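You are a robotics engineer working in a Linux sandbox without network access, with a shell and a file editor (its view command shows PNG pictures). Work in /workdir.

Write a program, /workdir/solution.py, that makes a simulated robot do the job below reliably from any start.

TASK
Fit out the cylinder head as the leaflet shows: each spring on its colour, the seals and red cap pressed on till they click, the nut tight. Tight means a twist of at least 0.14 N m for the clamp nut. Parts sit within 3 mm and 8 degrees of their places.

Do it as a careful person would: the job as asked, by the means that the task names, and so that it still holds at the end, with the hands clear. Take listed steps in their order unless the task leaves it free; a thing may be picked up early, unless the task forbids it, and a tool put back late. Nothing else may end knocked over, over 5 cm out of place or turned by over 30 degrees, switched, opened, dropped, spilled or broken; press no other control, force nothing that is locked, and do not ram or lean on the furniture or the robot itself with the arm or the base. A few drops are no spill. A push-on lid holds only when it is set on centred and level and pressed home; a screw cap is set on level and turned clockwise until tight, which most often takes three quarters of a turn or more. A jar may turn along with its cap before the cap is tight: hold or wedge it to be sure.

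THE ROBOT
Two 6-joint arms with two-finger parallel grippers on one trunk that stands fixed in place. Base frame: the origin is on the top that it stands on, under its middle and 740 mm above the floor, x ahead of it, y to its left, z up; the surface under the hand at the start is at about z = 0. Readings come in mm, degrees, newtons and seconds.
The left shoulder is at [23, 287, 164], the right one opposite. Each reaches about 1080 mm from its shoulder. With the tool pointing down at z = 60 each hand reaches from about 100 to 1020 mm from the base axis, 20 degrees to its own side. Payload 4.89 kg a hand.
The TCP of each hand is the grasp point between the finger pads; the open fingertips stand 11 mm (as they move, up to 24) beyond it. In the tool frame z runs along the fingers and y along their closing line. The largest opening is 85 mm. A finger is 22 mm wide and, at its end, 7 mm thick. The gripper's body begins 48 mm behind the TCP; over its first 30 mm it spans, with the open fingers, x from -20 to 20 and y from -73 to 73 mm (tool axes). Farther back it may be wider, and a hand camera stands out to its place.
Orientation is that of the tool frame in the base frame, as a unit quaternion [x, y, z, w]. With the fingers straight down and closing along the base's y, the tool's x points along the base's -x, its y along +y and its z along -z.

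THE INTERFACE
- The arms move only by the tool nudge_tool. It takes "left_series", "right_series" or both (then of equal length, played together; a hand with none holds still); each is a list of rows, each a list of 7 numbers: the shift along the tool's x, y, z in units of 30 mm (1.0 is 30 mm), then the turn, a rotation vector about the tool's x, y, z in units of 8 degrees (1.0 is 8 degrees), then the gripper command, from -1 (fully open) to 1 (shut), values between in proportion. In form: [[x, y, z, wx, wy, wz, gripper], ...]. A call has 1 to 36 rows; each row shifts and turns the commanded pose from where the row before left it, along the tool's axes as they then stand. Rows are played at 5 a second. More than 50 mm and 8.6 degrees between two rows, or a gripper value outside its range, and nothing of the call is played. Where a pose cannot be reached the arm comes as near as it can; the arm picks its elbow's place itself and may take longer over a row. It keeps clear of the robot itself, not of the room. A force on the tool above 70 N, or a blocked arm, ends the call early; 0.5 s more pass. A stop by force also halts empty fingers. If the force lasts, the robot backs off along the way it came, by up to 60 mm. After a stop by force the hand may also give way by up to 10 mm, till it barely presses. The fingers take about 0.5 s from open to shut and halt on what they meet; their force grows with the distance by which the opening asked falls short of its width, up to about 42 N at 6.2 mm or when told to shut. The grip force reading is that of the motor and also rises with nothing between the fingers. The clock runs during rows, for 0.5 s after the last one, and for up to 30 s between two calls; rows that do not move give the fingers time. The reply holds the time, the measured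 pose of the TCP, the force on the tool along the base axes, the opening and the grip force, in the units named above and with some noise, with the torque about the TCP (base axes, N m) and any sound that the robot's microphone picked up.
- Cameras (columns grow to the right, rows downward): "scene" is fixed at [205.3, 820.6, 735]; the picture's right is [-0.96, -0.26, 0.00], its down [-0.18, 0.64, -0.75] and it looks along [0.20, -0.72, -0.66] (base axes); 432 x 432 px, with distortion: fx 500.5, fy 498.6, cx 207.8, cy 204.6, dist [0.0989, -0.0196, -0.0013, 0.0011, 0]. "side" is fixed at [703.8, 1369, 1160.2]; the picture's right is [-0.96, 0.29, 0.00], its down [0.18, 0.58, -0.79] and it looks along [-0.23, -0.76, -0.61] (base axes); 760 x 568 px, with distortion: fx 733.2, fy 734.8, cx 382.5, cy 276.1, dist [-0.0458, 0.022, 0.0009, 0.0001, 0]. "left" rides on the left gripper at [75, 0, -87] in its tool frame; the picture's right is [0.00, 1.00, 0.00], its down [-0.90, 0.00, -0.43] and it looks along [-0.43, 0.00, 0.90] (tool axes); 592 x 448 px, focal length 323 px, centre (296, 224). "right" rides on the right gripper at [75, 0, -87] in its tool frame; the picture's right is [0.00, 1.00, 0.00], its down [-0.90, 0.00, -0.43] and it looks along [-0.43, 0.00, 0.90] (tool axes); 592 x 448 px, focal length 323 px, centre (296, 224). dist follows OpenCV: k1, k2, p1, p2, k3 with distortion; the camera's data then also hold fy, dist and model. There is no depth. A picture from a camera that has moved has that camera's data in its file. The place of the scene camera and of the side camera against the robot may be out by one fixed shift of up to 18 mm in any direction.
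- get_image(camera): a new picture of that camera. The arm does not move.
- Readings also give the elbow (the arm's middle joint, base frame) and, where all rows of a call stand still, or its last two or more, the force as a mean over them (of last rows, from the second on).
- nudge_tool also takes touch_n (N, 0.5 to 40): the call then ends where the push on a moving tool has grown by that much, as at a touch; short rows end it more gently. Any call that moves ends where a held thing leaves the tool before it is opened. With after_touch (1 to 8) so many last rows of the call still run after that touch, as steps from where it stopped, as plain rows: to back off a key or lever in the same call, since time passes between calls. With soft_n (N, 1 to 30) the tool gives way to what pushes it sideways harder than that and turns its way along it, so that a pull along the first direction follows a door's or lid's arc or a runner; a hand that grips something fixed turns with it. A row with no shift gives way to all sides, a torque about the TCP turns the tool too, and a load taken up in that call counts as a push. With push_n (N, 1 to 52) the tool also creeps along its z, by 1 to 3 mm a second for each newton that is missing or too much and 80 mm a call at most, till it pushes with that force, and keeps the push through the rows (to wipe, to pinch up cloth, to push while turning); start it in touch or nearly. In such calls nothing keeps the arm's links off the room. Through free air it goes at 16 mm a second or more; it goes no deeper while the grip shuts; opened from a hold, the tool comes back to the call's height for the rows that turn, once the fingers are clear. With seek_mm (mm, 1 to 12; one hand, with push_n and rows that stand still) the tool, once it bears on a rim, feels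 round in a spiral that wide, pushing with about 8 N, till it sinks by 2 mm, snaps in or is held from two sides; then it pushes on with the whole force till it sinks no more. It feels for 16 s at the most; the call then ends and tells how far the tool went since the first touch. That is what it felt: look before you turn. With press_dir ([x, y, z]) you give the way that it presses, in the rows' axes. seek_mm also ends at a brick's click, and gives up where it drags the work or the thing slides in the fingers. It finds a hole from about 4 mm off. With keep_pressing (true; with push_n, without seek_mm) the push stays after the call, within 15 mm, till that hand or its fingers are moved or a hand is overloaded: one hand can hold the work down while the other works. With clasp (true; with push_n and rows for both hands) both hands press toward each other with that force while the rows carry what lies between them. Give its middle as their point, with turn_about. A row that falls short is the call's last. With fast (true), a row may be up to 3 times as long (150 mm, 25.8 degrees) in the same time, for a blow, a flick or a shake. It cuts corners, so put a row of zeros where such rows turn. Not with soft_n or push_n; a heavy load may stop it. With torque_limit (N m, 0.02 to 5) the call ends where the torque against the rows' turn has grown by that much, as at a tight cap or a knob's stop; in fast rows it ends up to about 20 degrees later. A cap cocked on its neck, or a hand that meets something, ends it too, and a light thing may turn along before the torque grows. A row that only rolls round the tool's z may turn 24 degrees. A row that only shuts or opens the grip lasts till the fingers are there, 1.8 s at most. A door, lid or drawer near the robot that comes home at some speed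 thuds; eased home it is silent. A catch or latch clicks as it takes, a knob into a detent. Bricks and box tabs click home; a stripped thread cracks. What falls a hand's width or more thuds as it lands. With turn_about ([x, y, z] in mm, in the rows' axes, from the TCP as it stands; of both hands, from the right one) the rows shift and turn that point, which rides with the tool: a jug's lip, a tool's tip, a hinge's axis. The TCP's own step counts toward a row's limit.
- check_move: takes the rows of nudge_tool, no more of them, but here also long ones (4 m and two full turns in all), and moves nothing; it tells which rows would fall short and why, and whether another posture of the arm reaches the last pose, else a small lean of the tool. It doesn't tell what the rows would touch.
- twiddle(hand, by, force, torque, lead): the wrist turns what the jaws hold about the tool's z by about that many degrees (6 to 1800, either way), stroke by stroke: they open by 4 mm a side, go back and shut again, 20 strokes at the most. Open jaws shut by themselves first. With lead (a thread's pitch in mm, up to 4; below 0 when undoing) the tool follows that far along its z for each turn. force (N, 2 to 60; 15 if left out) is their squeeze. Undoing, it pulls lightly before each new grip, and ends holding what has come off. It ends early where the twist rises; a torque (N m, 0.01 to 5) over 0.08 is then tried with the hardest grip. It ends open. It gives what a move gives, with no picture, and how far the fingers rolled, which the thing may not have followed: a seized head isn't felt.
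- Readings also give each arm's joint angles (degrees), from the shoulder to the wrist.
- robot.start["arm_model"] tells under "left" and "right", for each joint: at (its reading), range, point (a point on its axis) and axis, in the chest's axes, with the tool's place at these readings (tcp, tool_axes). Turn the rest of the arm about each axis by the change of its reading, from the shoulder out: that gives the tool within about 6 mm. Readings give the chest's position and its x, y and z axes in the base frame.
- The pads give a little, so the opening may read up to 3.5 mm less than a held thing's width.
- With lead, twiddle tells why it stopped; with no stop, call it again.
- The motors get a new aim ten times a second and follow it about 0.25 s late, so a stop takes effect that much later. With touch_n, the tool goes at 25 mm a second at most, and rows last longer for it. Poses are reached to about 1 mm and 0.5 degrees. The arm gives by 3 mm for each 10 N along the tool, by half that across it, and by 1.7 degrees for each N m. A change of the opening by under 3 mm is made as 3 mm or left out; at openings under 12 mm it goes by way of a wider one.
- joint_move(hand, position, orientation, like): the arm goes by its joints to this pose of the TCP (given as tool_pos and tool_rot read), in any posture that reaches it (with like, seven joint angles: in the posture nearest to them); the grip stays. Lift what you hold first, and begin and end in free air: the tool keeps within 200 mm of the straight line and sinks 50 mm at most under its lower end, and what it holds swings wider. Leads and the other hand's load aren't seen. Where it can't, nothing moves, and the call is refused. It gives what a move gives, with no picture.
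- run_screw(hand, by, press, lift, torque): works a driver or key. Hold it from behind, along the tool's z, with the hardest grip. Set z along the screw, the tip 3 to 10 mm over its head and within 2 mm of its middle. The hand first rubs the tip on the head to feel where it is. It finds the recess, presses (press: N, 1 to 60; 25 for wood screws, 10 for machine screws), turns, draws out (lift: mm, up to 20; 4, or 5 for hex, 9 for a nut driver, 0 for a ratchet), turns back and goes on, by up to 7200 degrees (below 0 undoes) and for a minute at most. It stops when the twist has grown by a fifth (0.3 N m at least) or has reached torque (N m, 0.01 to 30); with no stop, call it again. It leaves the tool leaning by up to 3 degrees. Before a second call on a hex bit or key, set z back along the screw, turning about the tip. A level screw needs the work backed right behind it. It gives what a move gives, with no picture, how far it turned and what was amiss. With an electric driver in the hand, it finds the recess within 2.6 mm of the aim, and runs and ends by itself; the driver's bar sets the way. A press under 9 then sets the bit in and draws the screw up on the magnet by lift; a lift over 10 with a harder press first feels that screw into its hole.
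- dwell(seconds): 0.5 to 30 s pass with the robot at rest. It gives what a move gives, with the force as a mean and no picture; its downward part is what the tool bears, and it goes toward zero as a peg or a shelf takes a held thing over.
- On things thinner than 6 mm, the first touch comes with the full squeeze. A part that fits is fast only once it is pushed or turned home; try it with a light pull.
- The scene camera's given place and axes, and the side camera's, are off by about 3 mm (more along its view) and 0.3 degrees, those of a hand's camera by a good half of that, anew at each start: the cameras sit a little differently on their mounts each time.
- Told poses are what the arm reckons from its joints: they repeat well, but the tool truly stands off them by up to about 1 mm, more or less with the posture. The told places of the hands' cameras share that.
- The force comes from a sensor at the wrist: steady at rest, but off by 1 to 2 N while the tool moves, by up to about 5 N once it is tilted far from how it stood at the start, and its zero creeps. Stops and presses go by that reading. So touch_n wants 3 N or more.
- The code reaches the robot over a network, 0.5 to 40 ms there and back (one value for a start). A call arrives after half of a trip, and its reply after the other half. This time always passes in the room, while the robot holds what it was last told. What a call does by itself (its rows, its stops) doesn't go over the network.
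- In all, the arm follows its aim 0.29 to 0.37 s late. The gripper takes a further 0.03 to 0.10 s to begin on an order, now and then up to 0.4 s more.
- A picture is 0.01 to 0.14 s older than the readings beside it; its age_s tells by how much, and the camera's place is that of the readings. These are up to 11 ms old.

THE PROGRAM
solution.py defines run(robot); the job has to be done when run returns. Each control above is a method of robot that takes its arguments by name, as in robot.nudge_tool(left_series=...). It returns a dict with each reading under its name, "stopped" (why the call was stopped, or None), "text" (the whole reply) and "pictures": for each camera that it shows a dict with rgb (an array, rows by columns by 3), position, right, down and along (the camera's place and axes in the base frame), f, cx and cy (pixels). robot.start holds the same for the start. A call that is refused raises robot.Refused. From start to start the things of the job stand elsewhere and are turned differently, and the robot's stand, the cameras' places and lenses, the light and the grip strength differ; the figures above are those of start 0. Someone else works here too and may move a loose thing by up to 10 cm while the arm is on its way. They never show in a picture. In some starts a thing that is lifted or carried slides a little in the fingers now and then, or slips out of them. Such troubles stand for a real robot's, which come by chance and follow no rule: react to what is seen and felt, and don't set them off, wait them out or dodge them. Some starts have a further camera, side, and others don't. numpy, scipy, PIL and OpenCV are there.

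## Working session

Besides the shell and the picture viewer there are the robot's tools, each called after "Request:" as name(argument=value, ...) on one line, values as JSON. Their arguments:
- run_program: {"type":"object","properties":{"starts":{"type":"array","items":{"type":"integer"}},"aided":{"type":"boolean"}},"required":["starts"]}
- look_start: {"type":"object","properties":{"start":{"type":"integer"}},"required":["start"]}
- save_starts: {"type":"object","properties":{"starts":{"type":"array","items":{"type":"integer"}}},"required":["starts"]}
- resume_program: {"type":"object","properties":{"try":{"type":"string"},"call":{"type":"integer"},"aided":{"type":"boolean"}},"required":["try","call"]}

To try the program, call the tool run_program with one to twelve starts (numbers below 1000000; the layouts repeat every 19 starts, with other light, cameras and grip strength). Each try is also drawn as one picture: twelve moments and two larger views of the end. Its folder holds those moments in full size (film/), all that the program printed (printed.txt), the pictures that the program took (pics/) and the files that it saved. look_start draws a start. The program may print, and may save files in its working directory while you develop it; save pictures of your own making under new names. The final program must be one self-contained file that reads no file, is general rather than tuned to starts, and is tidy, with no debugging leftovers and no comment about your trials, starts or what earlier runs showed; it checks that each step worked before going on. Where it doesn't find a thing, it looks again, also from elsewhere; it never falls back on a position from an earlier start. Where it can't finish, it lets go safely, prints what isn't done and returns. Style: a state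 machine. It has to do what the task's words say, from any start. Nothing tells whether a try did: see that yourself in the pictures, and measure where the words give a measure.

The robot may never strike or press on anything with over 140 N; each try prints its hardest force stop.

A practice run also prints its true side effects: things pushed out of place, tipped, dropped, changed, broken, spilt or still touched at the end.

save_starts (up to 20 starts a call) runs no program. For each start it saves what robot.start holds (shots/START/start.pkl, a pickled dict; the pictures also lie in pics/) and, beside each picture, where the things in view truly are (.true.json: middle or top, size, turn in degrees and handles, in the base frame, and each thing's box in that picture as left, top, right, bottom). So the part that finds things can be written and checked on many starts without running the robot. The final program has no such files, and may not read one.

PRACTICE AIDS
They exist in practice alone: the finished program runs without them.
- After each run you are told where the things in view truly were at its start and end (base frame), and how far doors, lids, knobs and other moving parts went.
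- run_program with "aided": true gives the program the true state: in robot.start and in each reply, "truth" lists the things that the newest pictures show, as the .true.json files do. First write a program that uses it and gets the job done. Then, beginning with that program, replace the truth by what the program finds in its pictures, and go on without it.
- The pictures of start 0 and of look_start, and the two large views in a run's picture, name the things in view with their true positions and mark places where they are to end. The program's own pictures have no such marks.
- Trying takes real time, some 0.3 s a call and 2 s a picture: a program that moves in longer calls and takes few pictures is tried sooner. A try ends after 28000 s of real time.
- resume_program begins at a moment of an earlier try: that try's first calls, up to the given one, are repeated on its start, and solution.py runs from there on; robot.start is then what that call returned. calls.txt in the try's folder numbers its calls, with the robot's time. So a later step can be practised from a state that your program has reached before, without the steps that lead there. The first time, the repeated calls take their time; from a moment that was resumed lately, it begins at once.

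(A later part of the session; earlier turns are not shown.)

```bash
cd /workdir && cat src/c_see.py
```

```text
# ---------------------------------------------------------------- seeing

# Colours as log(red / green) and log(blue / green), counted from those of the bench mat.
COLOURS = {"mat": (0, 0), "grey": (0.21, 0.09), "yellow": (0.4, -0.7), "blue": (-0.12, 0.5),
           "pale blue": (0, 0.28), "green": (-0.22, -0.2), "red": (1.0, 0.08)}


def log_colours(rgb):
    logs = np.log(cv2.GaussianBlur(rgb.astype(np.float32), (0, 0), 0.8) + 8)
    return np.dstack([logs[..., 0] - logs[..., 1], logs[..., 2] - logs[..., 1], logs.mean(2)])


def commonest_colour(pictures):
    """The colour of the mat, which fills most of the pictures of the bench."""
    colours = np.vstack([log_colours(rgb)[:260:4, ::4].reshape(-1, 3) for rgb in pictures])
    counts, reds, blues = np.histogram2d(colours[:, 0], colours[:, 1], 80, [[-0.8, 0.8]] * 2)
    red, blue = np.unravel_index(cv2.GaussianBlur(counts, (0, 0), 1.5).argmax(), counts.shape)
    near = np.hypot(colours[:, 0] - reds[red], colours[:, 1] - blues[blue]) < 0.08
    return np.median(colours[near], 0)


def sample(image, pixels):
    flat = np.asarray(pixels, np.float32).reshape(-1, pixels.shape[-2], 2)
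    values = cv2.remap(image, flat, None, cv2.INTER_LINEAR, borderMode=cv2.BORDER_REPLICATE)
    return values.reshape(pixels.shape[:-1] + image.shape[2:])


def disc(radius):
    return cv2.getStructuringElement(cv2.MORPH_ELLIPSE, (2 * radius + 1,) * 2)


class Camera:
    """What is learnt about a hand's camera: where it sits, and how the mat looks to it."""

    def __init__(self, picture, tcp):
        self.mount = np.r_[(picture["position"] - tcp) @ View.told_axes(picture), 0, 0, 0]
        self.mat = None


class View:
    """One picture of a hand's camera; fingers holds points on the two fingers."""

    def __init__(self, picture, tcp, camera, fingers):
        self.rgb = picture["rgb"].astype(np.float32)
        self.size = np.array(self.rgb.shape[1::-1])
        self.focal, self.middle = picture["f"], np.array([picture["cx"], picture["cy"]]) - 0.5
        self.told, self.tcp, self.camera, self.fingers = self.told_axes(picture), tcp, camera, fingers

    @staticmethod
    def told_axes(picture):
        columns = np.array([picture["right"], picture["down"], picture["along"]]).T
        return Rotation.from_matrix(columns).as_matrix()

    @property
    def eye(self):
        return self.tcp + self.told @ self.camera.mount[:3]

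    @property
    def axes(self):
        return self.told @ Rotation.from_rotvec(self.camera.mount[3:], degrees=True).as_matrix()

    def pixel(self, points):
        local = (points - self.eye) @ self.axes
        return local[..., :2] / np.maximum(local[..., 2:], 1) * self.focal + self.middle

    def ground(self, pixels, z):
        """Where the rays through these pixels meet the level z."""
        flat = (np.asarray(pixels) - self.middle) / self.focal
        rays = np.concatenate([flat, np.ones_like(flat[..., :1])], -1) @ self.axes.T
        eye = self.eye
        return eye[:2] + rays[..., :2] * ((eye[2] - z) / np.maximum(-rays[..., 2], 0.05))[..., None]

    def holds(self, pixels, margin=2):
        return ((pixels >= margin) & (pixels <= self.size - 1 - margin)).all(-1)

    @cached_property
    def colours(self):
        return log_colours(self.rgb) - self.camera.mat.astype(np.float32)

    @cached_property
    def greyness(self):
        grey = np.array(COLOURS["grey"], np.float32)
        return self.colours[..., :2] @ grey / (grey @ grey)

    @cached_property
    def masks(self):
        centres = np.array(list(COLOURS.values()), np.float32)
        nearest = ((self.colours[..., None, :2] - centres) ** 2).sum(-1).argmin(-1)
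        masks = {name: nearest == index for index, name in enumerate(COLOURS)}
        plain = (masks["mat"] | masks["grey"])
        masks["mat"] = plain & (self.greyness < 0.7) & (self.colours[..., 2] > -0.9)
        masks["grey"] = plain & ~masks["mat"]
        masks = {name: mask.astype(np.uint8) for name, mask in masks.items()}
        for finger in self.fingers:
            cv2.fillConvexPoly(masks["mat"], cv2.convexHull(self.pixel(finger).astype(np.int32)), 0)
        return masks


def on_level(xy, z):
    xy = np.asarray(xy, float)
    return np.concatenate([xy, np.broadcast_to(z, xy.shape[:-1])[..., None]], -1)


def placed(local, place):
    """Points given in a thing's own axes, for the thing at place = (x, y, yaw)."""
    return place[:2] + turned(local, place[2])


def trace_rims(view, rims, place, span):
    """For spokes across each rim, the pixel where the colour leaves that of the face."""
    spokes = unit(np.arange(0, 360, 10))
    steps = np.linspace(-span - 0.5, span + 0.5, 41)
    owners, pixels = [], []
    for index, rim in enumerate(rims):
        def ring(radii):
            xy = placed(rim[:2], place) + spokes[:, None] * np.reshape(radii, (-1, 1))
            return view.pixel(on_level(xy, rim.z))

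        lines = ring(rim.radius + rim.side * steps)
        face = np.median(sample(view.rgb, ring(rim.radius - rim.side * 1.6))[:, 0], 0)
        contrast = np.linalg.norm(sample(view.rgb, lines) - face, axis=-1)
        blur = 0.45 / np.linalg.norm(lines[:, 1] - lines[:, 0], axis=-1).mean()
        slope = gaussian_filter1d(contrast, blur, order=1, mode="nearest")
        slope = np.maximum(slope, 0) / np.sqrt(contrast + 30)
        best = slope.argmax(1)
        for spoke in np.flatnonzero((best > 1) & (best < len(steps) - 2)):
            at = best[spoke]
            before, after = contrast[spoke, :at].min(), contrast[spoke, at:].max()
            if after - before > 10 and before < 0.6 * after and view.holds(lines[spoke]).all():
                owners.append(index)
                pixels.append(lines[spoke, at])
    return np.array(owners, int), np.reshape(pixels, (-1, 2))


def fit_rims(views, rims, guesses, spans, calibrate=False):
    """Refines a thing's place on its rims, from one guess for each view.

    Gives the place and the share of the rims seen there. With calibrate, the camera's mount is
    fitted too.
    """
    table, camera = np.array(rims, float), views[0].camera
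    place, first_mount = guesses[0], camera.mount
    state = np.r_[place, 0.0, first_mount if calibrate else []]
    for span in spans:
        traces = [trace_rims(view, rims, guess, span) for view, guess in zip(views, guesses)]
        if sum(len(owners) for owners, _ in traces) < 10:
            return state[:3], 0.0

        def misses(trial):
            if calibrate:
                camera.mount = trial[4:]
            centres, radii = placed(table[:, :2], trial), table[:, 3] + trial[3] * table[:, 4]
            return np.concatenate([
                np.linalg.norm(view.ground(pixels, table[owners, 2]) - centres[owners], axis=1)
                - radii[owners] for view, (owners, pixels) in zip(views, traces)])

        def with_priors(trial):
            drift = (trial[4:] - first_mount) * np.repeat([0.3, 5.0], 3) if calibrate else []
            bounded = span / 4 * np.arctan(misses(trial) * 4 / span)
            return np.r_[bounded, 0.01 * (trial[2] - place[2]), 0.5 * trial[3], drift]

        state = least_squares(with_priors, state).x
        seen = np.sum(np.abs(misses(state)) < 0.5)
        guesses = [state[:3]] * len(views)
    return state[:3], seen / (36 * len(rims) * len(views))


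def find_head(view):
    """The head's rough place in a picture, by its coloured rings and its bolt holes."""
    step = 2.0
    xs, ys = (np.arange(-330, 331, step) + middle for middle in view.ground(view.middle, DECK_Z))
    grid = np.stack(np.meshgrid(xs, ys), -1)

    def plan(image, z):
        pixels = view.pixel(on_level(grid, z))
        return sample(image.astype(np.float32), pixels) * view.holds(pixels)

    def mean_between(image, inner, outer):
        radii = np.hypot(*np.mgrid[-14:15, -14:15]) * step
        kernel = ((radii >= inner) & (radii <= outer)).astype(np.float32)
        return cv2.filter2D(image, -1, kernel / kernel.sum())

    metal = view.masks["grey"] & (view.colours[..., 2] > -0.25)
    deck, rim = plan(metal, DECK_Z), plan(metal, BOLT_HOLES[0].z)
    around = mean_between(deck, 23, 27)
    blue = mean_between(plan(view.masks["blue"] | view.masks["pale blue"], DECK_Z), 17, 20.5)
    yellow = mean_between(plan(view.masks["yellow"], DECK_Z), 17, 20.5)
    hole = mean_between(rim, 8, 11) * mean_between(1 - rim, 0, 4.5)
    marks = ([(blue * around, xy) for xy in BLUE_VALVES] + [(hole, at[:2]) for at in BOLT_HOLES]
             + [(yellow * around, xy) for xy in YELLOW_VALVES])
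    best = (0.0, None)
    for yaw in np.arange(-180, 180, 2.5):
        score = sum(np.roll(image, -np.round(turned(xy, yaw)[::-1] / step).astype(int), (0, 1))
                    for image, xy in marks) / len(marks)
        if score.max() > best[0]:
            best = (score.max(), np.r_[grid.reshape(-1, 2)[score.argmax()], yaw])
    return best


Part = namedtuple("Part", "kind place quality")


def outline(view, kind, place, corner, shape):
    """The mask that a part covers in a window of the picture."""
    mask = np.zeros(shape, np.uint8)
    for drum in kind.drums:
        circle = placed((drum.x, 0), place) + drum.radius * unit(np.arange(0, 360, 20))
        pixels = view.pixel(np.vstack([on_level(circle, drum.low), on_level(circle, drum.high)]))
        hull = cv2.convexHull(np.round((pixels - corner) * 16).astype(np.int32))
        cv2.fillConvexPoly(mask, hull, 1, shift=4)
    return mask


def match_blob(view, kind, blob, corner):
    """Places a part so that it covers the blob, and tells how well it does."""
    def pixels_of(mask):
        return np.argwhere(mask)[:, ::-1] + corner

    level = max(drum.high for drum in kind.drums) / 2
    spread = view.ground(pixels_of(blob), level)
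    place = np.r_[spread.mean(0), bearing(np.linalg.eigh(np.cov(spread.T))[1][:, 1])]
    mask = outline(view, kind, place, corner, blob.shape)
    if mask.any():
        place[:2] += spread.mean(0) - view.ground(pixels_of(mask), level).mean(0)
        mask = outline(view, kind, place, corner, blob.shape)
    return Part(kind, place, (mask & blob).sum() / (mask | blob).sum())


def blobs(view):
    """Each patch of one colour that lies on the mat: colour, mask, its window, brightness."""
    masks = view.masks
    grey = masks["grey"] & ~cv2.dilate(masks["red"] | masks["yellow"], disc(3))
    solid_grey = grey & ((view.greyness > 0.85) | (view.colours[..., 2] < -0.9))
    layers = [("green", cv2.morphologyEx(masks["green"], cv2.MORPH_CLOSE, disc(2))),
              ("yellow", masks["yellow"]), ("red", masks["red"]),
              ("blue", masks["blue"] | masks["pale blue"]),
              ("grey", cv2.morphologyEx(grey, cv2.MORPH_OPEN, disc(1))),
              ("grey", cv2.morphologyEx(solid_grey, cv2.MORPH_CLOSE, disc(1)))]
    for colour, layer in layers:
        contours, nesting = cv2.findContours(layer, cv2.RETR_CCOMP, cv2.CHAIN_APPROX_NONE)
        for contour, links in zip(contours, nesting[0] if contours else []):
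            points = contour[:, 0]
            if links[3] >= 0 or not 40 < cv2.contourArea(contour) < 15000:
                continue
            if not view.holds(points).all():
                continue
            corner = np.maximum(points.min(0) - 15, 0)
            window = tuple(slice(low, high + 16) for low, high in zip(corner, points.max(0)))[::-1]
            blob = np.zeros_like(layer[window])
            cv2.fillPoly(blob, [(points if colour == "grey" else cv2.convexHull(points)) - corner], 1)
            fringe = cv2.dilate(blob, disc(6)) > cv2.dilate(blob, disc(3))
            if masks["mat"][window][fringe].mean() < 0.55:
                continue
            _, blueness, light = view.colours[window][blob > 0].T
            pale = colour == "blue" and np.percentile(blueness, 65) < 0.42
            yield "pale blue" if pale else colour, blob, corner, np.percentile(light, [4, 65]).tolist()


def spot_parts(view):
    """The parts that stand on the mat in a picture, roughly placed."""
    parts = []
    for colour, blob, corner, (dark, light) in blobs(view):
        kinds = [kind for kind in KINDS if kind.colour == colour]
        if colour == "grey":
            kinds = [CLAMP] + [RETAINER] * (light < 0.1) + [NUT] * (light > -0.15 and light - dark > 0.35)
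        best = max((match_blob(view, kind, blob, corner) for kind in kinds), key=lambda p: p.quality)
        if best.quality > (0.45 if best.kind is NUT else 0.6):
            parts.append(best)
    parts.sort(key=lambda part: -part.quality)
    return [part for index, part in enumerate(parts)
            if all(distance(part.place, other.place) > 12 for other in parts[:index])]


def measure_part(view, kind, guess, foot_z=0.0):
    """A part's exact place by the rims of its top, or None if they are not seen near the guess."""
    rims = [rim._replace(z=rim.z + foot_z) for rim in kind.rims]
    flips = (0, 180) if kind is CLAMP else (0,)
    for shift in [(0, 0), (3, 0), (-3, 0), (0, 3), (0, -3)]:
        starts = [np.r_[placed(shift, guess), guess[2] + flip] for flip in flips]
        place, share = max((fit_rims([view], rims, [start], (2.5, 1.5, 1)) for start in starts),
                           key=lambda fit: fit[1])
        if share > (0.7 if kind is CLAMP else 0.55):
            if kind is NUT:
                place[2] = flats_angle(view, place, rims[0].z)
            return place
    return None


def flats_angle(view, place, z):
    """The direction of a corner of the nut, which is also that of a pair of flats."""
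    angles = np.arange(0, 360, 5)
    face, edge = (sample(view.rgb, view.pixel(on_level(place[:2] + radius * unit(angles), z)))
                  for radius in (7, 9.2))
    contrast = np.linalg.norm(edge - np.median(face, 0), axis=1)
    return bearing(-contrast @ unit(6 * angles)) / 6
```

```bash
cd /workdir && cat src/d_hand.py src/e_bench.py
```

```text
# ---------------------------------------------------------------- the hands

OPEN = 85.0
FINGER_HALF_WIDTH = 11.0
WRIST_BEHIND_TCP, WRIST_OFFSET = 242.0, 134.0


class Setback(Exception):
    """A step did not work out."""


def tip_length(opening):
    """How far the fingertips stand beyond the TCP."""
    return np.interp(opening, [13, 29.5, 38.2, 51.2, 68.2, 85.3], [24.4, 23.7, 22.7, 20.8, 16.7, 10.9])


def gripper_points(opening):
    """Points on the gripper's skin, in tool axes."""
    tip, half = tip_length(opening), opening / 2
    slabs = [(tip, 11, half, half + 7), (tip - 7, 11, half, half + 13), (tip - 25, 11, half, half + 13),
             (tip - 42, 14, half, half + 32), (-48, 20, 0, 73), (-75, 20, 0, 73), (-100, 38, 0, 38)]
    points = [(x, side * y, z) for z, depth, inner, outer in slabs for x in (-depth, 0, depth)
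              for y in np.linspace(inner, outer, 2 + int((outer - inner) / 18)) for side in (-1, 1)]
    points += [(x, y, -85) for x in (-55, 55, 75, 95) for y in (-25, 0, 25)]
    points += [(*60 * unit(angle), -170) for angle in range(0, 360, 45)]
    return np.array(points, float)


class Hand:
    def __init__(self, robot, side):
        self.robot, self.side, self.reply = robot, side, robot.start
        self.sign = 1 if side == "left" else -1
        self.base = np.array(robot.start["arm_model"][side]["point"][0][:2])
        self.camera = Camera(robot.start["pictures"][side], self.position)
        self.width = OPEN

    def read(self, name):
        return np.array(self.reply[f"{self.side}_{name}"], float)

    @property
    def position(self):
        return self.read("tool_pos")

    @property
    def frame(self):
        return Rotation.from_quat(self.read("tool_rot")).as_matrix()

    @property
    def at(self):
        frame, position = self.frame, self.position
        yaw = bearing(frame[:, 1]) - 90
        return pose(position, position[2], yaw, bearing((-frame[2, 2], frame[:2, 2] @ unit(yaw))))

    def wrist(self, at):
        """Where the wrist stands over the bench at this pose, from the arm's base."""
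        return (at[:3] - WRIST_BEHIND_TCP * axes(at)[:, 2])[:2] - self.base

    def heading(self, at):
        """The yaw at which the last joint is in the middle of its range."""
        wrist = self.wrist(at)
        return bearing(wrist) + self.sign * np.degrees(np.arcsin(min(1, WRIST_OFFSET / np.hypot(*wrist))))

    def route(self, start, goal, step=40.0, turn=7.5):
        """Poses on an arc round the arm's base, with the last joint kept within its range."""
        def polar(at):
            offset, heading = at[:2] - self.base, self.heading(at)
            yaw = bearing(offset) + wrap(heading - bearing(offset)) + wrap(at[3] - heading)
            return np.array([np.hypot(*offset), bearing(offset), at[2], yaw, at[4]])

        first, last = polar(start), polar(goal)
        change = last - first
        length = np.linalg.norm([change[0], np.radians(change[1]) * max(first[0], last[0]), change[2]])
        count = int(np.ceil(max(1, length / step, np.hypot(*change[3:]) / turn)))
        return [pose(self.base + radius * unit(angle), *rest)
                for radius, angle, *rest in np.linspace(first, last, count + 1)[1:]]

    def rows(self, path):
        position, frame, rows = self.position, self.frame, []
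        for at in path:
            turn = Rotation.from_matrix(frame.T @ axes(at)).as_rotvec(degrees=True)
            rows.append(np.r_[(at[:3] - position) @ frame / 30, turn / 8, 1 - 2 * self.width / OPEN].tolist())
            position, frame = at[:3], axes(at)
        return rows

    def still_rows(self, count):
        return [[0.0] * 6 + [float(1 - 2 * self.width / OPEN)]] * count

    def send(self, rows, **options):
        self.reply = self.robot.nudge_tool(**{f"{self.side}_series": rows}, **options)
        return self.reply["stopped"]

    def reaches(self, path):
        reply = self.robot.check_move(**{f"{self.side}_series": self.rows(path)})
        return "fall short" not in reply["text"]

    def follow(self, path):
        """Moves through free air."""
        for first in range(0, len(path), 34):
            if self.send(self.rows(path[first:first + 34]) + self.still_rows(1)):
                raise Setback(f"the {self.side} arm was stopped: {self.reply['stopped']}")
        if np.linalg.norm(self.position - path[-1][:3]) > 12:
            raise Setback(f"the {self.side} arm fell short of its goal")

    def slide(self, goal, step=30.0):
        """Moves through free air in a straight line."""
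        self.follow(line(self.at, goal, step))

    def settle(self, goal, tolerance=0.25):
        for _ in range(5):
            if np.linalg.norm(self.position - goal[:3]) < tolerance:
                break
            self.slide(goal)

    def feel(self, goal, force):
        """Moves slowly in a straight line till the goal or a touch; tells whether it touched."""
        return bool(self.send(self.rows(line(self.at, goal, 5.0)), touch_n=force))

    def push(self, force, **options):
        """Presses along the tool; tells whether something clicked."""
        self.send(self.still_rows(4), push_n=force, **options)
        return self.heard_click()

    def heard_click(self):
        return any(word in str(self.reply.get("heard", "")) for word in ("snap", "click"))

    def grip(self, width):
        self.width = width
        self.send(self.still_rows(3))

    def look(self):
        picture = self.robot.get_image(camera=self.side)["pictures"][self.side]
        skin = gripper_points(self.read("opening"))
        fingers = [self.position + skin[(side * skin[:, 1] > 0) & (skin[:, 2] > -40)] @ self.frame.T
                   for side in (-1, 1)]
        return View(picture, self.position, self.camera, fingers)

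# ---------------------------------------------------------------- the map of the bench

CELL = 5.0
CELLS = np.stack(np.meshgrid(np.arange(-150, 950, CELL), np.arange(-850, 850, CELL)), -1)
TALL_Z = 275.0


def part_columns(part):
    """Upright cylinders (x, y, radius, top) that enclose a part."""
    columns = [(*placed((drum.x, 0), part.place), drum.radius, drum.high) for drum in part.kind.drums]
    if part.kind is INJECTOR:
        columns += [(*part.place[:2], 13, 103), (*part.place[:2], 7, 148)]
    return columns


def column_gaps(points, columns):
    columns = np.reshape(columns, (-1, 4))
    aside = np.linalg.norm(points[:, None, :2] - columns[:, :2], axis=-1) - columns[:, 2]
    return np.maximum(aside, points[:, 2:] - columns[:, 3]).min(1, initial=1000.0)


class Bench:
    """The loose parts, the head, the injector's holder, and where the mat is bare."""

    def __init__(self, bases):
        self.bases, self.parts, self.head, self.holder = bases, [], None, None
        self.bare = np.zeros(CELLS.shape[:2], bool)
        self.robot_zone = (CELLS[..., 0] < 110) | np.any(
            [np.linalg.norm(CELLS - base, axis=-1) < 210 for base in bases], 0)
        self.tall_gap = np.zeros(CELLS.shape[:2], np.float32)

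    def fixture_gaps(self, points):
        """How far points are from the head, with all that stands on it, and from the holder."""
        gaps = column_gaps(points, part_columns(self.holder) if self.holder else [])
        if self.head is None:
            return gaps
        local = on_level(turned(points[:, :2] - self.head[:2], -self.head[2]), points[:, 2])
        body = np.c_[np.abs(local[:, :2]) - HEAD_HALF_SIZE, local[:, 2] - HEAD_TOP].max(1)
        posts = [(*valve, 16, 109) for valve in VALVES] + [(0, 0, 13, 160), (*STUD, 11, 136), (-31, 0, 20, 120)]
        return np.min([gaps, body, column_gaps(local, posts)], 0)

    def gaps(self, points, but=None):
        """How far points are from everything on the bench, but for one part."""
        columns = [column for part in self.parts if part is not but for column in part_columns(part)]
        fixtures = self.fixture_gaps(points) if but is not self.holder or but is None else 1000.0
        aside = sample(self.tall_gap, (points[:, :2] - CELLS[0, 0]) / CELL)
        tall = np.maximum(aside + np.minimum(0.35 * points[:, 2], 40), points[:, 2] - TALL_Z)
        return np.minimum(np.minimum(column_gaps(points, columns), fixtures), tall)

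    def in_sight(self, view, xy):
        spot = on_level(xy, 8.0)
        ray = spot + np.linspace(0, 1, 100)[:, None] * (view.eye - spot)
        return self.fixture_gaps(ray).min() > 1 and all(distance(xy, base) > 80 for base in self.bases)

    def note_mat(self, views):
        """Whatever is large, is not the head and hides the mat from every view counts as tall."""
        for view in views:
            pixels = view.pixel(on_level(CELLS, 0.0))
            self.bare |= view.holds(pixels) & (sample(view.masks["mat"], pixels) > 0)
        known = self.fixture_gaps(on_level(CELLS, 100.0).reshape(-1, 3) * [1, 1, 0]) < 0
        near_known = cv2.dilate(known.reshape(self.bare.shape).astype(np.uint8), disc(3)) > 0
        covered = ~(self.bare | near_known | self.robot_zone)
        tall = cv2.morphologyEx(covered.astype(np.uint8), cv2.MORPH_OPEN, np.ones((11, 11), np.uint8))
        self.tall_gap = CELL * cv2.distanceTransform(1 - tall, cv2.DIST_L2, 5)

    def note_parts(self, view):
        """Brings the list of loose parts up to date, and gives those that this view shows."""
        self.parts = [part for part in self.parts if not self.has_left(view, part)]
        shown = []
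        for part in spot_parts(view):
            if part.kind is INJECTOR or not self.in_sight(view, part.place[:2]):
                continue
            slant = distance(view.eye, part.place) / view.eye[2]
            part = part._replace(quality=part.quality - 0.2 * slant - view.eye[2] / 2000)
            rivals = [other for other in self.parts if distance(other.place, part.place) < 15]
            if all(part.quality > other.quality for other in rivals):
                self.put(part)
            shown.append(part)
        return shown

    def has_left(self, view, part):
        ring = part.place[:2] + 0.7 * part.kind.width / 2 * unit(np.arange(0, 360, 30))
        pixels = view.pixel(on_level(ring, 8.0))
        return (view.holds(pixels, 10).all() and sample(view.masks["mat"], pixels).all()
                and self.in_sight(view, part.place[:2]))

    def put(self, part):
        self.forget(part)
        self.parts.append(part)

    def forget(self, part):
        self.parts = [other for other in self.parts if distance(other.place, part.place) >= 15]
```

```bash
cd /workdir && cat src/f_plan.py src/g_job.py dev/devtail.py dev/build.py
```

```text
# ---------------------------------------------------------------- planning

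SAFE_Z = 340.0
LOOK_BACK = 150.0
WRIST_ROOM = 236.0

# A part in the fingers: its foot in tool axes, and its yaw counted from the hand's.
Held = namedtuple("Held", "kind foot yaw")
Grasp = namedtuple("Grasp", "at opening")


def grasp_pose(kind, xy, yaw, pitch, lead=0.0):
    """The pose in which the fingertips' lowest corner is at the part's grip height."""
    tip = pose(xy + lead * unit(yaw), kind.tip_z + FINGER_HALF_WIDTH * abs(unit(pitch)[1]), yaw, pitch)
    return backed(tip, tip_length(kind.width))


def grasp_ways(part):
    """Poses and openings that take hold of a part, each with a cost for its awkwardness."""
    kind, xy, facing = part.kind, part.place[:2], part.place[2]
    turns = {CLAMP.name: [0, 180], NUT.name: range(0, 360, 60)}.get(kind.name, range(0, 360, 15))
    for turn in turns:
        for room in (14, 7):
            yield Grasp(grasp_pose(kind, xy, facing + turn, 0), kind.width + room), 0.0
    if kind is INJECTOR:
        return
    for pitch, turn in itertools.product((-15, -25, -35, -45, -55), range(0, 360, 15)):
        askew = abs(wrap(turn, 180)) if kind is CLAMP else 0
        if askew <= 30:
            for lead, cost in ((-5, 0), (2, 6)):
                at = grasp_pose(kind, xy, facing + turn, pitch, lead)
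                yield Grasp(at, kind.width + 14 + 0.6 * askew), 8 + cost - 0.1 * pitch + 0.2 * askew


def path_gap(bench, path, opening, held=None, but=None):
    """The least room that the gripper, and what it holds, has along a path."""
    skin = gripper_points(opening)
    if held:
        foot = [(drum.x + drum.radius * x, drum.radius * y, 0) for drum in held.kind.drums[:2]
                for x, y in unit(np.arange(0, 360, 45))]
        skin = np.vstack([skin, held.foot + foot])
    return bench.gaps(np.vstack([at[:3] + skin @ axes(at).T for at in path]), but).min()


def plan_grasp(bench, hand, part):
    """The roomiest way to take the part that the arm can reach, upright if it can be."""
    ranked = []
    for grasp, cost in grasp_ways(part):
        twist = abs(wrap(grasp.at[3] - hand.heading(grasp.at)))
        if twist < 165 and np.hypot(*hand.wrist(grasp.at)) > WRIST_ROOM:
            way_in = [backed(grasp.at, length) for length in (0, 15, 35, 70, 110, LOOK_BACK)]
            gap = path_gap(bench, way_in, grasp.opening, but=part)
            play = min(grasp.opening - part.kind.width, 14)
            ranked.append((cost + 0.02 * twist - 0.3 * play - min(gap, 15) - 3 * min(gap - 2, 0), grasp))
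    ranked.sort(key=lambda entry: entry[0])
    for _, grasp in ranked[:60]:
        ready = backed(grasp.at, LOOK_BACK)
        way_there = hand.route(at_height(hand.at, SAFE_Z), at_height(ready, SAFE_Z), 150, 30)
        if hand.reaches(way_there + [ready, backed(grasp.at, 40), grasp.at]):
            return grasp
    return None


def plan_route(bench, hand, goal, held):
    """The lowest way to a pose that keeps well clear of all things."""
    start = hand.at
    for level in (0, 215, 275, SAFE_Z):
        stops = [start, goal]
        if level:
            stops[1:1] = [at_height(at, max(at[2], level)) for at in stops]
        path = [at for leg in zip(stops, stops[1:]) for at in hand.route(*leg, step=30 if held else 42)]
        opening = max(hand.width, hand.read("opening"))
        if path_gap(bench, path, opening, held) > min(15, path_gap(bench, [start, goal], opening, held) - 1):
            break
    return path


def carrying_pose(held, xy, z, yaw, pitch=0.0):
    """The hand's pose that brings the held part's foot to this point."""
    at = pose(xy, z, yaw, pitch)
    return at - np.r_[axes(at) @ held.foot, 0, 0]


def free_spots(bench, hand):
    """Places on the mat, nearest first, where an upright hand has room round a part."""
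    spots = CELLS[::4, ::4][bench.bare[::4, ::4]]
    reach = np.linalg.norm(spots - hand.base, axis=1)
    spots = spots[(reach > 290) & (reach < 620) & (spots[:, 0] > 150) & (hand.sign * spots[:, 1] > 0)]
    room = np.minimum(bench.gaps(on_level(spots, 0.0)), 85)
    return spots[np.argsort(np.linalg.norm(spots - hand.position[:2], axis=1) - 8 * room)]

# ---------------------------------------------------------------- the job

SWEEP = [(430, 400, 0), (270, 400, -20), (270, 130, -20), (430, 130, 0)]
CALIBRATION = [(0, -40, SAFE_Z, 0), (30, 30, SAFE_Z, 130), (-30, 30, SAFE_Z, -130),
               (0, -25, 195, -130), (0, 25, 195, 130), (0, 0, 195, 0)]
NUT_TORQUE, NUT_PITCH = 0.23, 1.5
TRIES_PER_STEP = 8


class Job:
    """The state machine: each state is a method that returns the next one."""

    def __init__(self, robot):
        self.robot = robot
        self.hands = [Hand(robot, "left"), Hand(robot, "right")]
        self.hand = self.hands[0]
        self.bench = Bench([hand.base for hand in self.hands])
        self.steps = list(STEPS)
        self.part = self.grasp = self.held = self.aim = None
        self.setbacks = 0

    def run(self):
        state = self.survey
        while state:
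            try:
                dbg("state", state.__name__, self.steps[0].kind.name if self.steps else "")
                state = state()
            except (Setback, self.robot.Refused) as setback:
                print(f"Setback: {setback}")
                self.setbacks += 1
                state = self.recover if self.setbacks < TRIES_PER_STEP else self.finish
                if self.setbacks > TRIES_PER_STEP + 1:
                    state = None

    # ---- helpers

    def travel(self, goal):
        self.hand.follow(plan_route(self.bench, self.hand, goal, self.held))

    def park(self):
        self.hand.width = OPEN
        self.hand.slide(at_height(self.hand.at, SAFE_Z), 42)
        self.hand.follow(self.hand.route(self.hand.at, pose((430, 520 * self.hand.sign), SAFE_Z, 0)))

    def use(self, hand):
        if hand is not self.hand:
            self.park()
            self.hand = hand

    def hand_for(self, xy):
        return min(self.hands, key=lambda hand: distance(hand.base, xy))

    def look_from(self, at):
        self.travel(at)
        return self.hand.look()

    def held_place(self):
        foot = self.hand.position + self.hand.frame @ self.held.foot
        return np.r_[foot[:2], self.hand.at[3] + self.held.yaw], foot[2]

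    def working_yaw(self):
        """The hand's yaw at the head: square to it, so that the fingers pass between the valves."""
        head = self.bench.head
        heading = self.hand.heading(pose(head, 0, 0))
        return heading + wrap(head[2] - heading, 180)

    def measure_head(self, view):
        place, share = fit_rims([view], HEAD_RIMS, [self.bench.head], (3, 1.5, 1))
        dbg("head", place, share)
        if share < 0.2:
            raise Setback("the head is not where it was")
        self.bench.head = place

    # ---- states

    def survey(self):
        for hand in self.hands:
            hand.slide(at_height(hand.at, SAFE_Z))
        for self.hand in self.hands:
            self.park()
        views = []
        for hand in self.hands[::-1]:
            self.use(hand)
            for x, y, pitch in SWEEP:
                hand.follow(hand.route(hand.at, pose((x, y * hand.sign), SAFE_Z, 0, pitch)))
                views.append(hand.look())
            hand.camera.mat = commonest_colour([view.rgb for view in views[-len(SWEEP):]])
        self.bench.head = max((find_head(view) for view in views), key=lambda find: find[0])[1]
        for hand in self.hands:
            self.use(hand)
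            views += self.calibrate()
        holders = [part for view in views for part in spot_parts(view) if part.kind is INJECTOR]
        self.bench.holder = max(holders, key=lambda part: part.quality, default=None)
        self.bench.note_mat(views)
        for view in views:
            self.bench.note_parts(view)
        dbg("parts", len(self.bench.parts))
        return self.choose

    def calibrate(self):
        hand, views, guesses = self.hand, [], []
        for x, y, z, twist in CALIBRATION:
            at = pose(self.bench.head[:2] + (x, y), z, 0)
            at[3] = hand.heading(at) + twist
            hand.follow(hand.route(hand.at, at))
            views.append(hand.look())
            score, guess = find_head(views[-1])
            if score < 0.4:
                raise Setback("the head is not seen")
            guesses.append(fit_rims(views[-1:], HEAD_RIMS, [guess], (3, 2.5))[0])
        self.bench.head, share = fit_rims(views, HEAD_RIMS, guesses, (3, 1.5, 1), calibrate=True)
        dbg("calibrated", hand.side, self.bench.head, share, hand.camera.mount)
        if share < 0.5:
            raise Setback("the views of the head do not agree")
        return views

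    def choose(self):
        if not self.steps:
            return self.finish
        kind = self.steps[0].kind
        parts = [part for part in self.bench.parts + [self.bench.holder] if part and part.kind is kind]
        if not parts:
            return self.search
        self.part = max(parts, key=lambda part: part.quality)
        self.use(self.hand_for(self.part.place))
        return self.inspect

    def search(self):
        kind = self.steps[0].kind
        stations = [pose((x, y), SAFE_Z, 0, pitch) for x, pitch in ((270, -20), (400, -8), (560, 0))
                    for y in (-560, -340, -110, 110, 340, 560)]
        while stations:
            at = stations.pop(np.argmin([distance(at, self.hand.position) for at in stations]))
            self.use(self.hand_for(at))
            self.bench.note_parts(self.look_from(at))
            if any(part.kind is kind for part in self.bench.parts):
                return self.choose
        self.setbacks += 3
        raise Setback(f"no {kind.name} is to be seen")

    def inspect(self):
        hand, kind = self.hand, self.part.kind
        looked_from = None
        for _ in range(4):
            self.grasp = plan_grasp(self.bench, hand, self.part)
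            dbg("plan", self.part.place, self.grasp)
            if self.grasp is None:
                raise Setback(f"the {kind.name} is out of reach")
            ready = backed(self.grasp.at, 75 if kind is INJECTOR else LOOK_BACK)
            if looked_from is not None and distance(ready, looked_from) < 8:
                return self.pick
            hand.width = OPEN
            view = self.look_from(ready)
            looked_from = ready
            shown = [part for part in self.bench.note_parts(view)
                     if part.kind is kind and distance(part.place, self.part.place) < 15]
            place = measure_part(view, kind, (shown + [self.part])[0].place)
            if place is None:
                self.bench.forget(self.part)
                raise Setback(f"the {kind.name} is not where it was")
            if kind not in (CLAMP, NUT):
                place[2] = self.part.place[2]
            self.part = Part(kind, place, 1.0)
            if kind is INJECTOR:
                self.bench.holder = self.part
            else:
                self.bench.put(self.part)
        raise Setback(f"the {kind.name} does not stay put")

    def pick(self):
        hand, kind, at = self.hand, self.part.kind, self.grasp.at
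        hand.width = self.grasp.opening
        self.travel(backed(at, 75 if kind is INJECTOR else LOOK_BACK))
        hand.slide(backed(at, 45))
        hand.settle(backed(at, 45), 0.5)
        if hand.feel(at, 6):
            raise Setback(f"the fingers met something on the way to the {kind.name}")
        hand.settle(at, 0.3)
        hand.grip(0)
        dbg("gripped", hand.position - at[:3], hand.read("opening"), hand.read("grip_force"), hand.read("wrist_force"))
        self.bench.forget(self.part)
        if not -3.5 < hand.read("opening") - kind.width < 3.5:
            raise Setback(f"the fingers did not close on the {kind.name}")
        foot = (on_level(self.part.place[:2], 0.0) - hand.position) @ hand.frame * [1, 0, 1]
        facing = wrap(self.part.place[2] - at[3])
        self.held = Held(kind, foot, 180 * round(facing / 180) if kind is CLAMP else 0)
        self.check_hold(hand.look())
        hand.slide(raised(at, 20), 10)
        hand.slide(backed(raised(at, 20), 120))
        return self.put_down if at[4] else self.carry

    def check_hold(self, view):
        place, foot_z = self.held_place()
        rims = [rim._replace(z=rim.z + foot_z) for rim in self.held.kind.rims]
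        seen, share = fit_rims([view], rims, [place], (2, 1, 0.7))
        dbg("in hand", turned(seen[:2] - place[:2], -self.hand.at[3]), wrap(seen[2] - place[2]), share, self.hand.read("opening"))

    def put_down(self):
        hand, held = self.hand, self.held
        yaw, pitch = hand.at[3:]
        for spot in free_spots(self.bench, hand)[:25]:
            turn = hand.heading(pose(spot, 0, 0)) - hand.heading(pose(hand.position, 0, 0))
            at = carrying_pose(held, spot, 0, bearing(spot - hand.base) if pitch < -5 else yaw + turn, pitch)
            way_in = [backed(raised(at, 20), 120), raised(at, 20), at]
            if path_gap(self.bench, way_in, held.kind.width + 14) > 10 and hand.reaches(way_in):
                break
        else:
            raise Setback("there is no room to put a part down")
        self.travel(way_in[0])
        hand.slide(way_in[1])
        hand.feel(raised(at, -3), 4)
        place, foot_z = self.held_place()
        dbg("put down", place, foot_z)
        hand.grip(held.kind.width + 14)
        self.held = None
        self.part = Part(held.kind, place, 1.0)
        hand.slide(backed(at, LOOK_BACK))
        self.bench.put(self.part)
        return self.choose

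    def carry(self):
        step, hand = self.steps[0], self.hand
        on_injector = step.kind in (CLAMP, CAP)
        yaw = self.bench.head[2] - self.held.yaw if step.kind is CLAMP else self.working_yaw()
        over = self.bench.head[:2] + 45 * unit(yaw) if on_injector else placed(step.spot, self.bench.head)
        view = self.look_from(carrying_pose(self.held, over, 190 if on_injector else 165, yaw))
        self.measure_head(view)
        self.check_hold(view)
        head = self.bench.head
        self.aim = np.r_[placed(step.spot, head), head[2] - self.held.yaw if step.kind is CLAMP else yaw]
        if on_injector:
            top = measure_part(view, INJECTOR, head, INJECTOR_SEAT_Z)
            dbg("injector top", None if top is None else top - head)
            if top is not None:
                self.aim[:2] += (top - head)[:2] * (0.5 if step.kind is CLAMP else 1)
        return self.insert

    def insert(self):
        step, hand = self.steps[0], self.hand

        def at_foot(z):
            return carrying_pose(self.held, self.aim, z, self.aim[2])

        hand.slide(at_foot(self.held_place()[1]))
        hand.slide(at_foot(step.entry_z + 10))
        hand.settle(at_foot(step.entry_z + 10))
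        dbg("over", self.held_place()[0] - self.aim, hand.at[4])
        hand.feel(at_foot(step.seat_z - 3), 6)
        dbg("felt", self.held_place()[0] - self.aim, self.held_place()[1] - step.seat_z, hand.read("wrist_force"), hand.reply.get("heard"))
        if self.held_place()[1] > {NUT.name: 132, CAP.name: 150}.get(step.kind.name, step.seat_z + 3):
            hand.push(10, seek_mm=3)
            dbg("sought", self.held_place()[0] - self.aim, self.held_place()[1] - step.seat_z, hand.read("wrist_force"), hand.reply.get("heard"), hand.reply["text"][-250:])
        return {SEAL.name: self.press, CAP.name: self.press, NUT.name: self.tighten}.get(step.kind.name, self.release)

    def press(self):
        step, hand = self.steps[0], self.hand
        clicked = hand.heard_click() or hand.push(26)
        dbg("pressed", clicked, self.held_place()[1] - step.seat_z, hand.read("wrist_force"), hand.read("opening"))
        if not clicked:
            hand.grip(step.kind.width + 8)
            self.held = None
            top = step.seat_z + step.kind.drums[-1].high
            at = pose(self.aim, top + tip_length(10) + 7, self.aim[2])
            hand.slide(at)
            hand.grip(10 if step.kind is SEAL else 0)
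            hand.settle(at)
            hand.feel(raised(at, -10), 6)
            dbg("top", hand.position[2] - tip_length(10) - top, hand.read("opening"))
            clicked = hand.push(50)
            dbg("top pressed", clicked, hand.position[2] - tip_length(10) - top, hand.read("wrist_force"))
            hand.slide(at)
        return self.release

    def tighten(self):
        hand = self.hand
        self.held = None
        for _ in range(8):
            hand.reply = self.robot.twiddle(hand=hand.side, by=720, force=20, torque=NUT_TORQUE, lead=NUT_PITCH)
            dbg("twiddled", hand.at, hand.reply["stopped"], hand.reply.get("fingers rolled"), hand.reply.get("heard"), hand.read("opening"))
            hand.width = float(hand.read("opening"))
            if hand.reply["stopped"]:
                return self.release
            hand.slide(pose(self.aim, hand.position[2], hand.at[3]))
        raise Setback("the nut does not come tight")

    def release(self):
        step, hand = self.steps[0], self.hand
        hand.grip(step.kind.width + 10)
        self.held = None
        hand.slide(at_height(hand.at, hand.position[2] + 30), 15)
        hand.slide(at_height(hand.at, 215))
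        return self.verify

    def verify(self):
        step, hand = self.steps[0], self.hand
        hand.width = OPEN
        yaw = self.working_yaw()
        view = self.look_from(pose(placed(step.spot, self.bench.head), 235, yaw))
        self.measure_head(view)
        self.bench.note_parts(view)
        goal = np.r_[placed(step.spot, self.bench.head), self.bench.head[2]]
        place = measure_part(view, step.kind, goal, step.seat_z)
        dbg("verified", None if place is None else place - goal)
        self.steps.pop(0)
        self.setbacks = 0
        return self.choose

    def recover(self):
        hand = self.hand
        if self.held and hand.read("opening") > self.held.kind.width - 4:
            hand.slide(at_height(hand.at, self.held.foot[2] + 175))
            return self.put_down
        self.held = None
        hand.grip(max(hand.width, 30))
        hand.slide(backed(hand.at, max(0, 200 - hand.position[2])))
        hand.width = OPEN
        at = at_height(hand.at, SAFE_Z)
        self.bench.note_parts(self.look_from(at))
        return self.choose

    def finish(self):
        self.park()
        for step in self.steps:
            print(f"Not done: {step.kind.name}")
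        return None


def run(robot):
    Job(robot).run()


import pickle, traceback
np.set_printoptions(precision=2, suppress=True, linewidth=250)
LOG = []
_out = open("dbg.txt", "w")
def dbg(*a):
    print(len(CALLS), *[round(float(x), 2) if isinstance(x, (float, np.floating)) else x for x in a], file=_out, flush=True)
CALLS = []
class Rec:
    def __init__(s, robot): s.r, s.start, s.Refused = robot, robot.start, robot.Refused
    def __getattr__(s, n):
        def f(**k):
            r = getattr(s.r, n)(**k); CALLS.append(n)
            if r.get("stopped") and "touch" not in r["stopped"]: dbg("   stopped:", n, r["stopped"][:200])
            if r.get("heard"): dbg("   heard:", r["heard"])
            if n == "get_image": s.truth = r.get("truth")
            return r
        return f
_look = Hand.look
def look(self):
    v = _look(self)
    LOG.append(dict(n=len(CALLS), side=self.side, told=v.told, tcp=v.tcp, R=self.frame, w=float(self.read("opening")), fingers=v.fingers, cam=self.camera.__dict__, truth=self.robot.truth))
    return v
Hand.look = look
_print = print
def print(*a, **k):
    _print(*a, **k)
    if "file" not in k: dbg("PRINT", *a)
def run(robot):
    try:
        Job(Rec(robot)).run()
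    finally:
        pickle.dump(LOG, open("log.pkl", "wb"))
import sys,glob,re
s=''.join(open(f).read() for f in sorted(glob.glob('/workdir/src/*.py')))
if len(sys.argv)>1 and sys.argv[1]=='final':
    s=''.join(l for l in s.splitlines(True) if not l.strip().startswith('dbg('))
else:
    s+=open('/workdir/dev/devtail.py').read()
    if len(sys.argv)>1: s+=open(sys.argv[1]).read()
compile(s,'s','exec'); open('/workdir/solution.py','w').write(s)
```

```bash
cd /workdir && sed -n 108,126p runs/015_start0/calls.txt | cut -c1-400; cat dev/lib.py dev/data.py dev/mont.py; ls runs/015_start0/pics | head -50
```

```text
108 171.2 s get_image
109 172.4 s nudge_tool
110 173.7 s nudge_tool
111 176.7 s nudge_tool
112 178.1 s nudge_tool
113 180.4 s nudge_tool
114 181.5 s nudge_tool
115 183.0 s nudge_tool
116 184.1 s nudge_tool
117 185.1 s nudge_tool
118 186.2 s nudge_tool
119 187.5 s nudge_tool
120 188.9 s nudge_tool
121 190.0 s nudge_tool
122 192.3 s nudge_tool
123 194.0 s nudge_tool
124 195.7 s nudge_tool
125 195.7 s get_image
126 196.5 s check_move
import sys; sys.path.insert(0,'/workdir/dev')
from data import *
import glob as _g
exec(compile(''.join(open(f).read() for f in sorted(_g.glob('/workdir/src/*.py'))),'sol','exec'))
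np.set_printoptions(precision=2,suppress=True,linewidth=200)
def mkview(e,cam):
    k=gripper_points(e['w']); return View(e['pic'],e['p'],cam,[e['p']+k[(sd*k[:,1]>0)&(k[:,2]>-40)]@e['R'].T for sd in(-1,1)])
def views(s,run='014'):
    L=load(s,run); out={}
    for side in('left','right'):
        E=[e for e in L if e['side']==side]
        cam=Camera(E[0]['pic'],E[0]['p']); cam.mat=commonest_colour([e['pic']['rgb'] for e in E if e['tag']=='survey'])
        for e in E: e['view']=mkview(e,cam)
        out[side]=E
    return out
def calibrated(s,run='014',verbose=False):
    V=views(s,run)
    for side in V:
        vs=[e['view'] for e in V[side] if e['tag']=='head']
        g=[fit_rims([v],HEAD_RIMS,[find_head(v)[1]],(3,2.5))[0] for v in vs]
        m0=vs[0].camera.mount
        p,sh=fit_rims(vs,HEAD_RIMS,g,(3,1.5,1),True)
        for e in V[side]: e['head']=p
        if verbose:
            per=np.array([fit_rims([v],HEAD_RIMS,[p],(2,1))[0]-p for v in vs])
            print(s,side,p,round(sh,2),vs[0].camera.mount-m0,'per',np.abs(per).max(0))
    return V
NAME={'stem seal':'seal','inlet spring':'blue spring','exhaust spring':'yellow spring','valve retainer':'retainer','pencil injector':'injector','injector clamp':'clamp','clamp nut':'nut','injector cap':'cap'}
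def quick(s,run='014'):
    V=views(s,run); M=pickle.load(open(f'/workdir/dev/mounts{run}.pkl','rb'))[s]
    for k in V:
        V[k][0]['view'].camera.mount=M[k][0]
        for e in V[k]: e['head']=M[k][1]
    return V
def alltruth(V):
    T={}
    for k in V:
        for e in V[k]:
            for t in e['truth']:
                if t['name'] in NAME: T[(NAME[t['name']],*t['centre'][:2])]=t
    return T
import pickle, glob, numpy as np, cv2
def load(s, run='014'):
    return pickle.load(open(glob.glob(f'/workdir/runs/{run}_start{s}/log.pkl')[0], 'rb'))
def tile(ims, cols):
    h=max(i.shape[0] for i in ims);w=max(i.shape[1] for i in ims)
    ims=[cv2.copyMakeBorder(np.ascontiguousarray(i),0,h-i.shape[0],0,w-i.shape[1],0) for i in ims]
    while len(ims)%cols: ims.append(np.zeros_like(ims[0]))
    return np.vstack([np.hstack(ims[i:i+cols]) for i in range(0,len(ims),cols)])
def save(name, rgb): cv2.imwrite('/workdir/dev/'+name, np.ascontiguousarray(rgb[:,:,::-1]))
def proj(pic, P):
    R=np.array([pic['right'],pic['down'],pic['along']]).T
    q=(np.asarray(P,float)-pic['position'])@R
    return q[...,:2]/q[...,2:]*pic['f']+[pic['cx'],pic['cy']]-0.5
def target(e):
    ts=[t for t in e['truth'] if t['name']==e['tag']]
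    c=e['p']+155*e['R'][:,2]
    return min(ts,key=lambda t:np.hypot(*(np.array(t['centre'][:2])-c[:2]))) if ts else None
import sys,cv2,numpy as np
# usage: mont.py out cols scale rot files...
out,cols,sc,rot=sys.argv[1],int(sys.argv[2]),float(sys.argv[3]),int(sys.argv[4])
ims=[]
for f in sys.argv[5:]:
    im=cv2.imread(f)
    if rot: im=im[::-1,::-1].copy()
    im=cv2.resize(im,None,fx=sc,fy=sc,interpolation=cv2.INTER_CUBIC if sc>1 else cv2.INTER_AREA)
    cv2.putText(im,f.split('/')[-1][:-4],(3,14),0,0.5,(0,255,255),1)
    ims.append(im)
h=max(i.shape[0] for i in ims);w=max(i.shape[1] for i in ims)
ims=[cv2.copyMakeBorder(i,0,h-i.shape[0],0,w-i.shape[1],0) for i in ims]
while len(ims)%cols: ims.append(np.zeros_like(ims[0]))
cv2.imwrite(out,np.vstack([np.hstack(ims[i:i+cols]) for i in range(0,len(ims),cols)]))
000_left.json
000_left.png
000_right.json
000_right.png
000_scene.json
000_scene.png
000_side.json
000_side.png
009_right.json
009_right.png
012_right.json
012_right.png
014_right.json
014_right.png
016_right.json
016_right.png
021_left.json
021_left.png
024_left.json
024_left.png
026_left.json
026_left.png
028_left.json
028_left.png
031_left.json
031_left.png
033_left.json
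033_left.png
037_left.json
037_left.png
039_left.json
039_left.png
043_left.json
043_left.png
046_left.json
046_left.png
051_right.json
051_right.png
054_right.json
054_right.png
058_right.json
058_right.png
060_right.json
060_right.png
064_right.json
064_right.png
067_right.json
067_right.png
073_right.json
073_right.png
```

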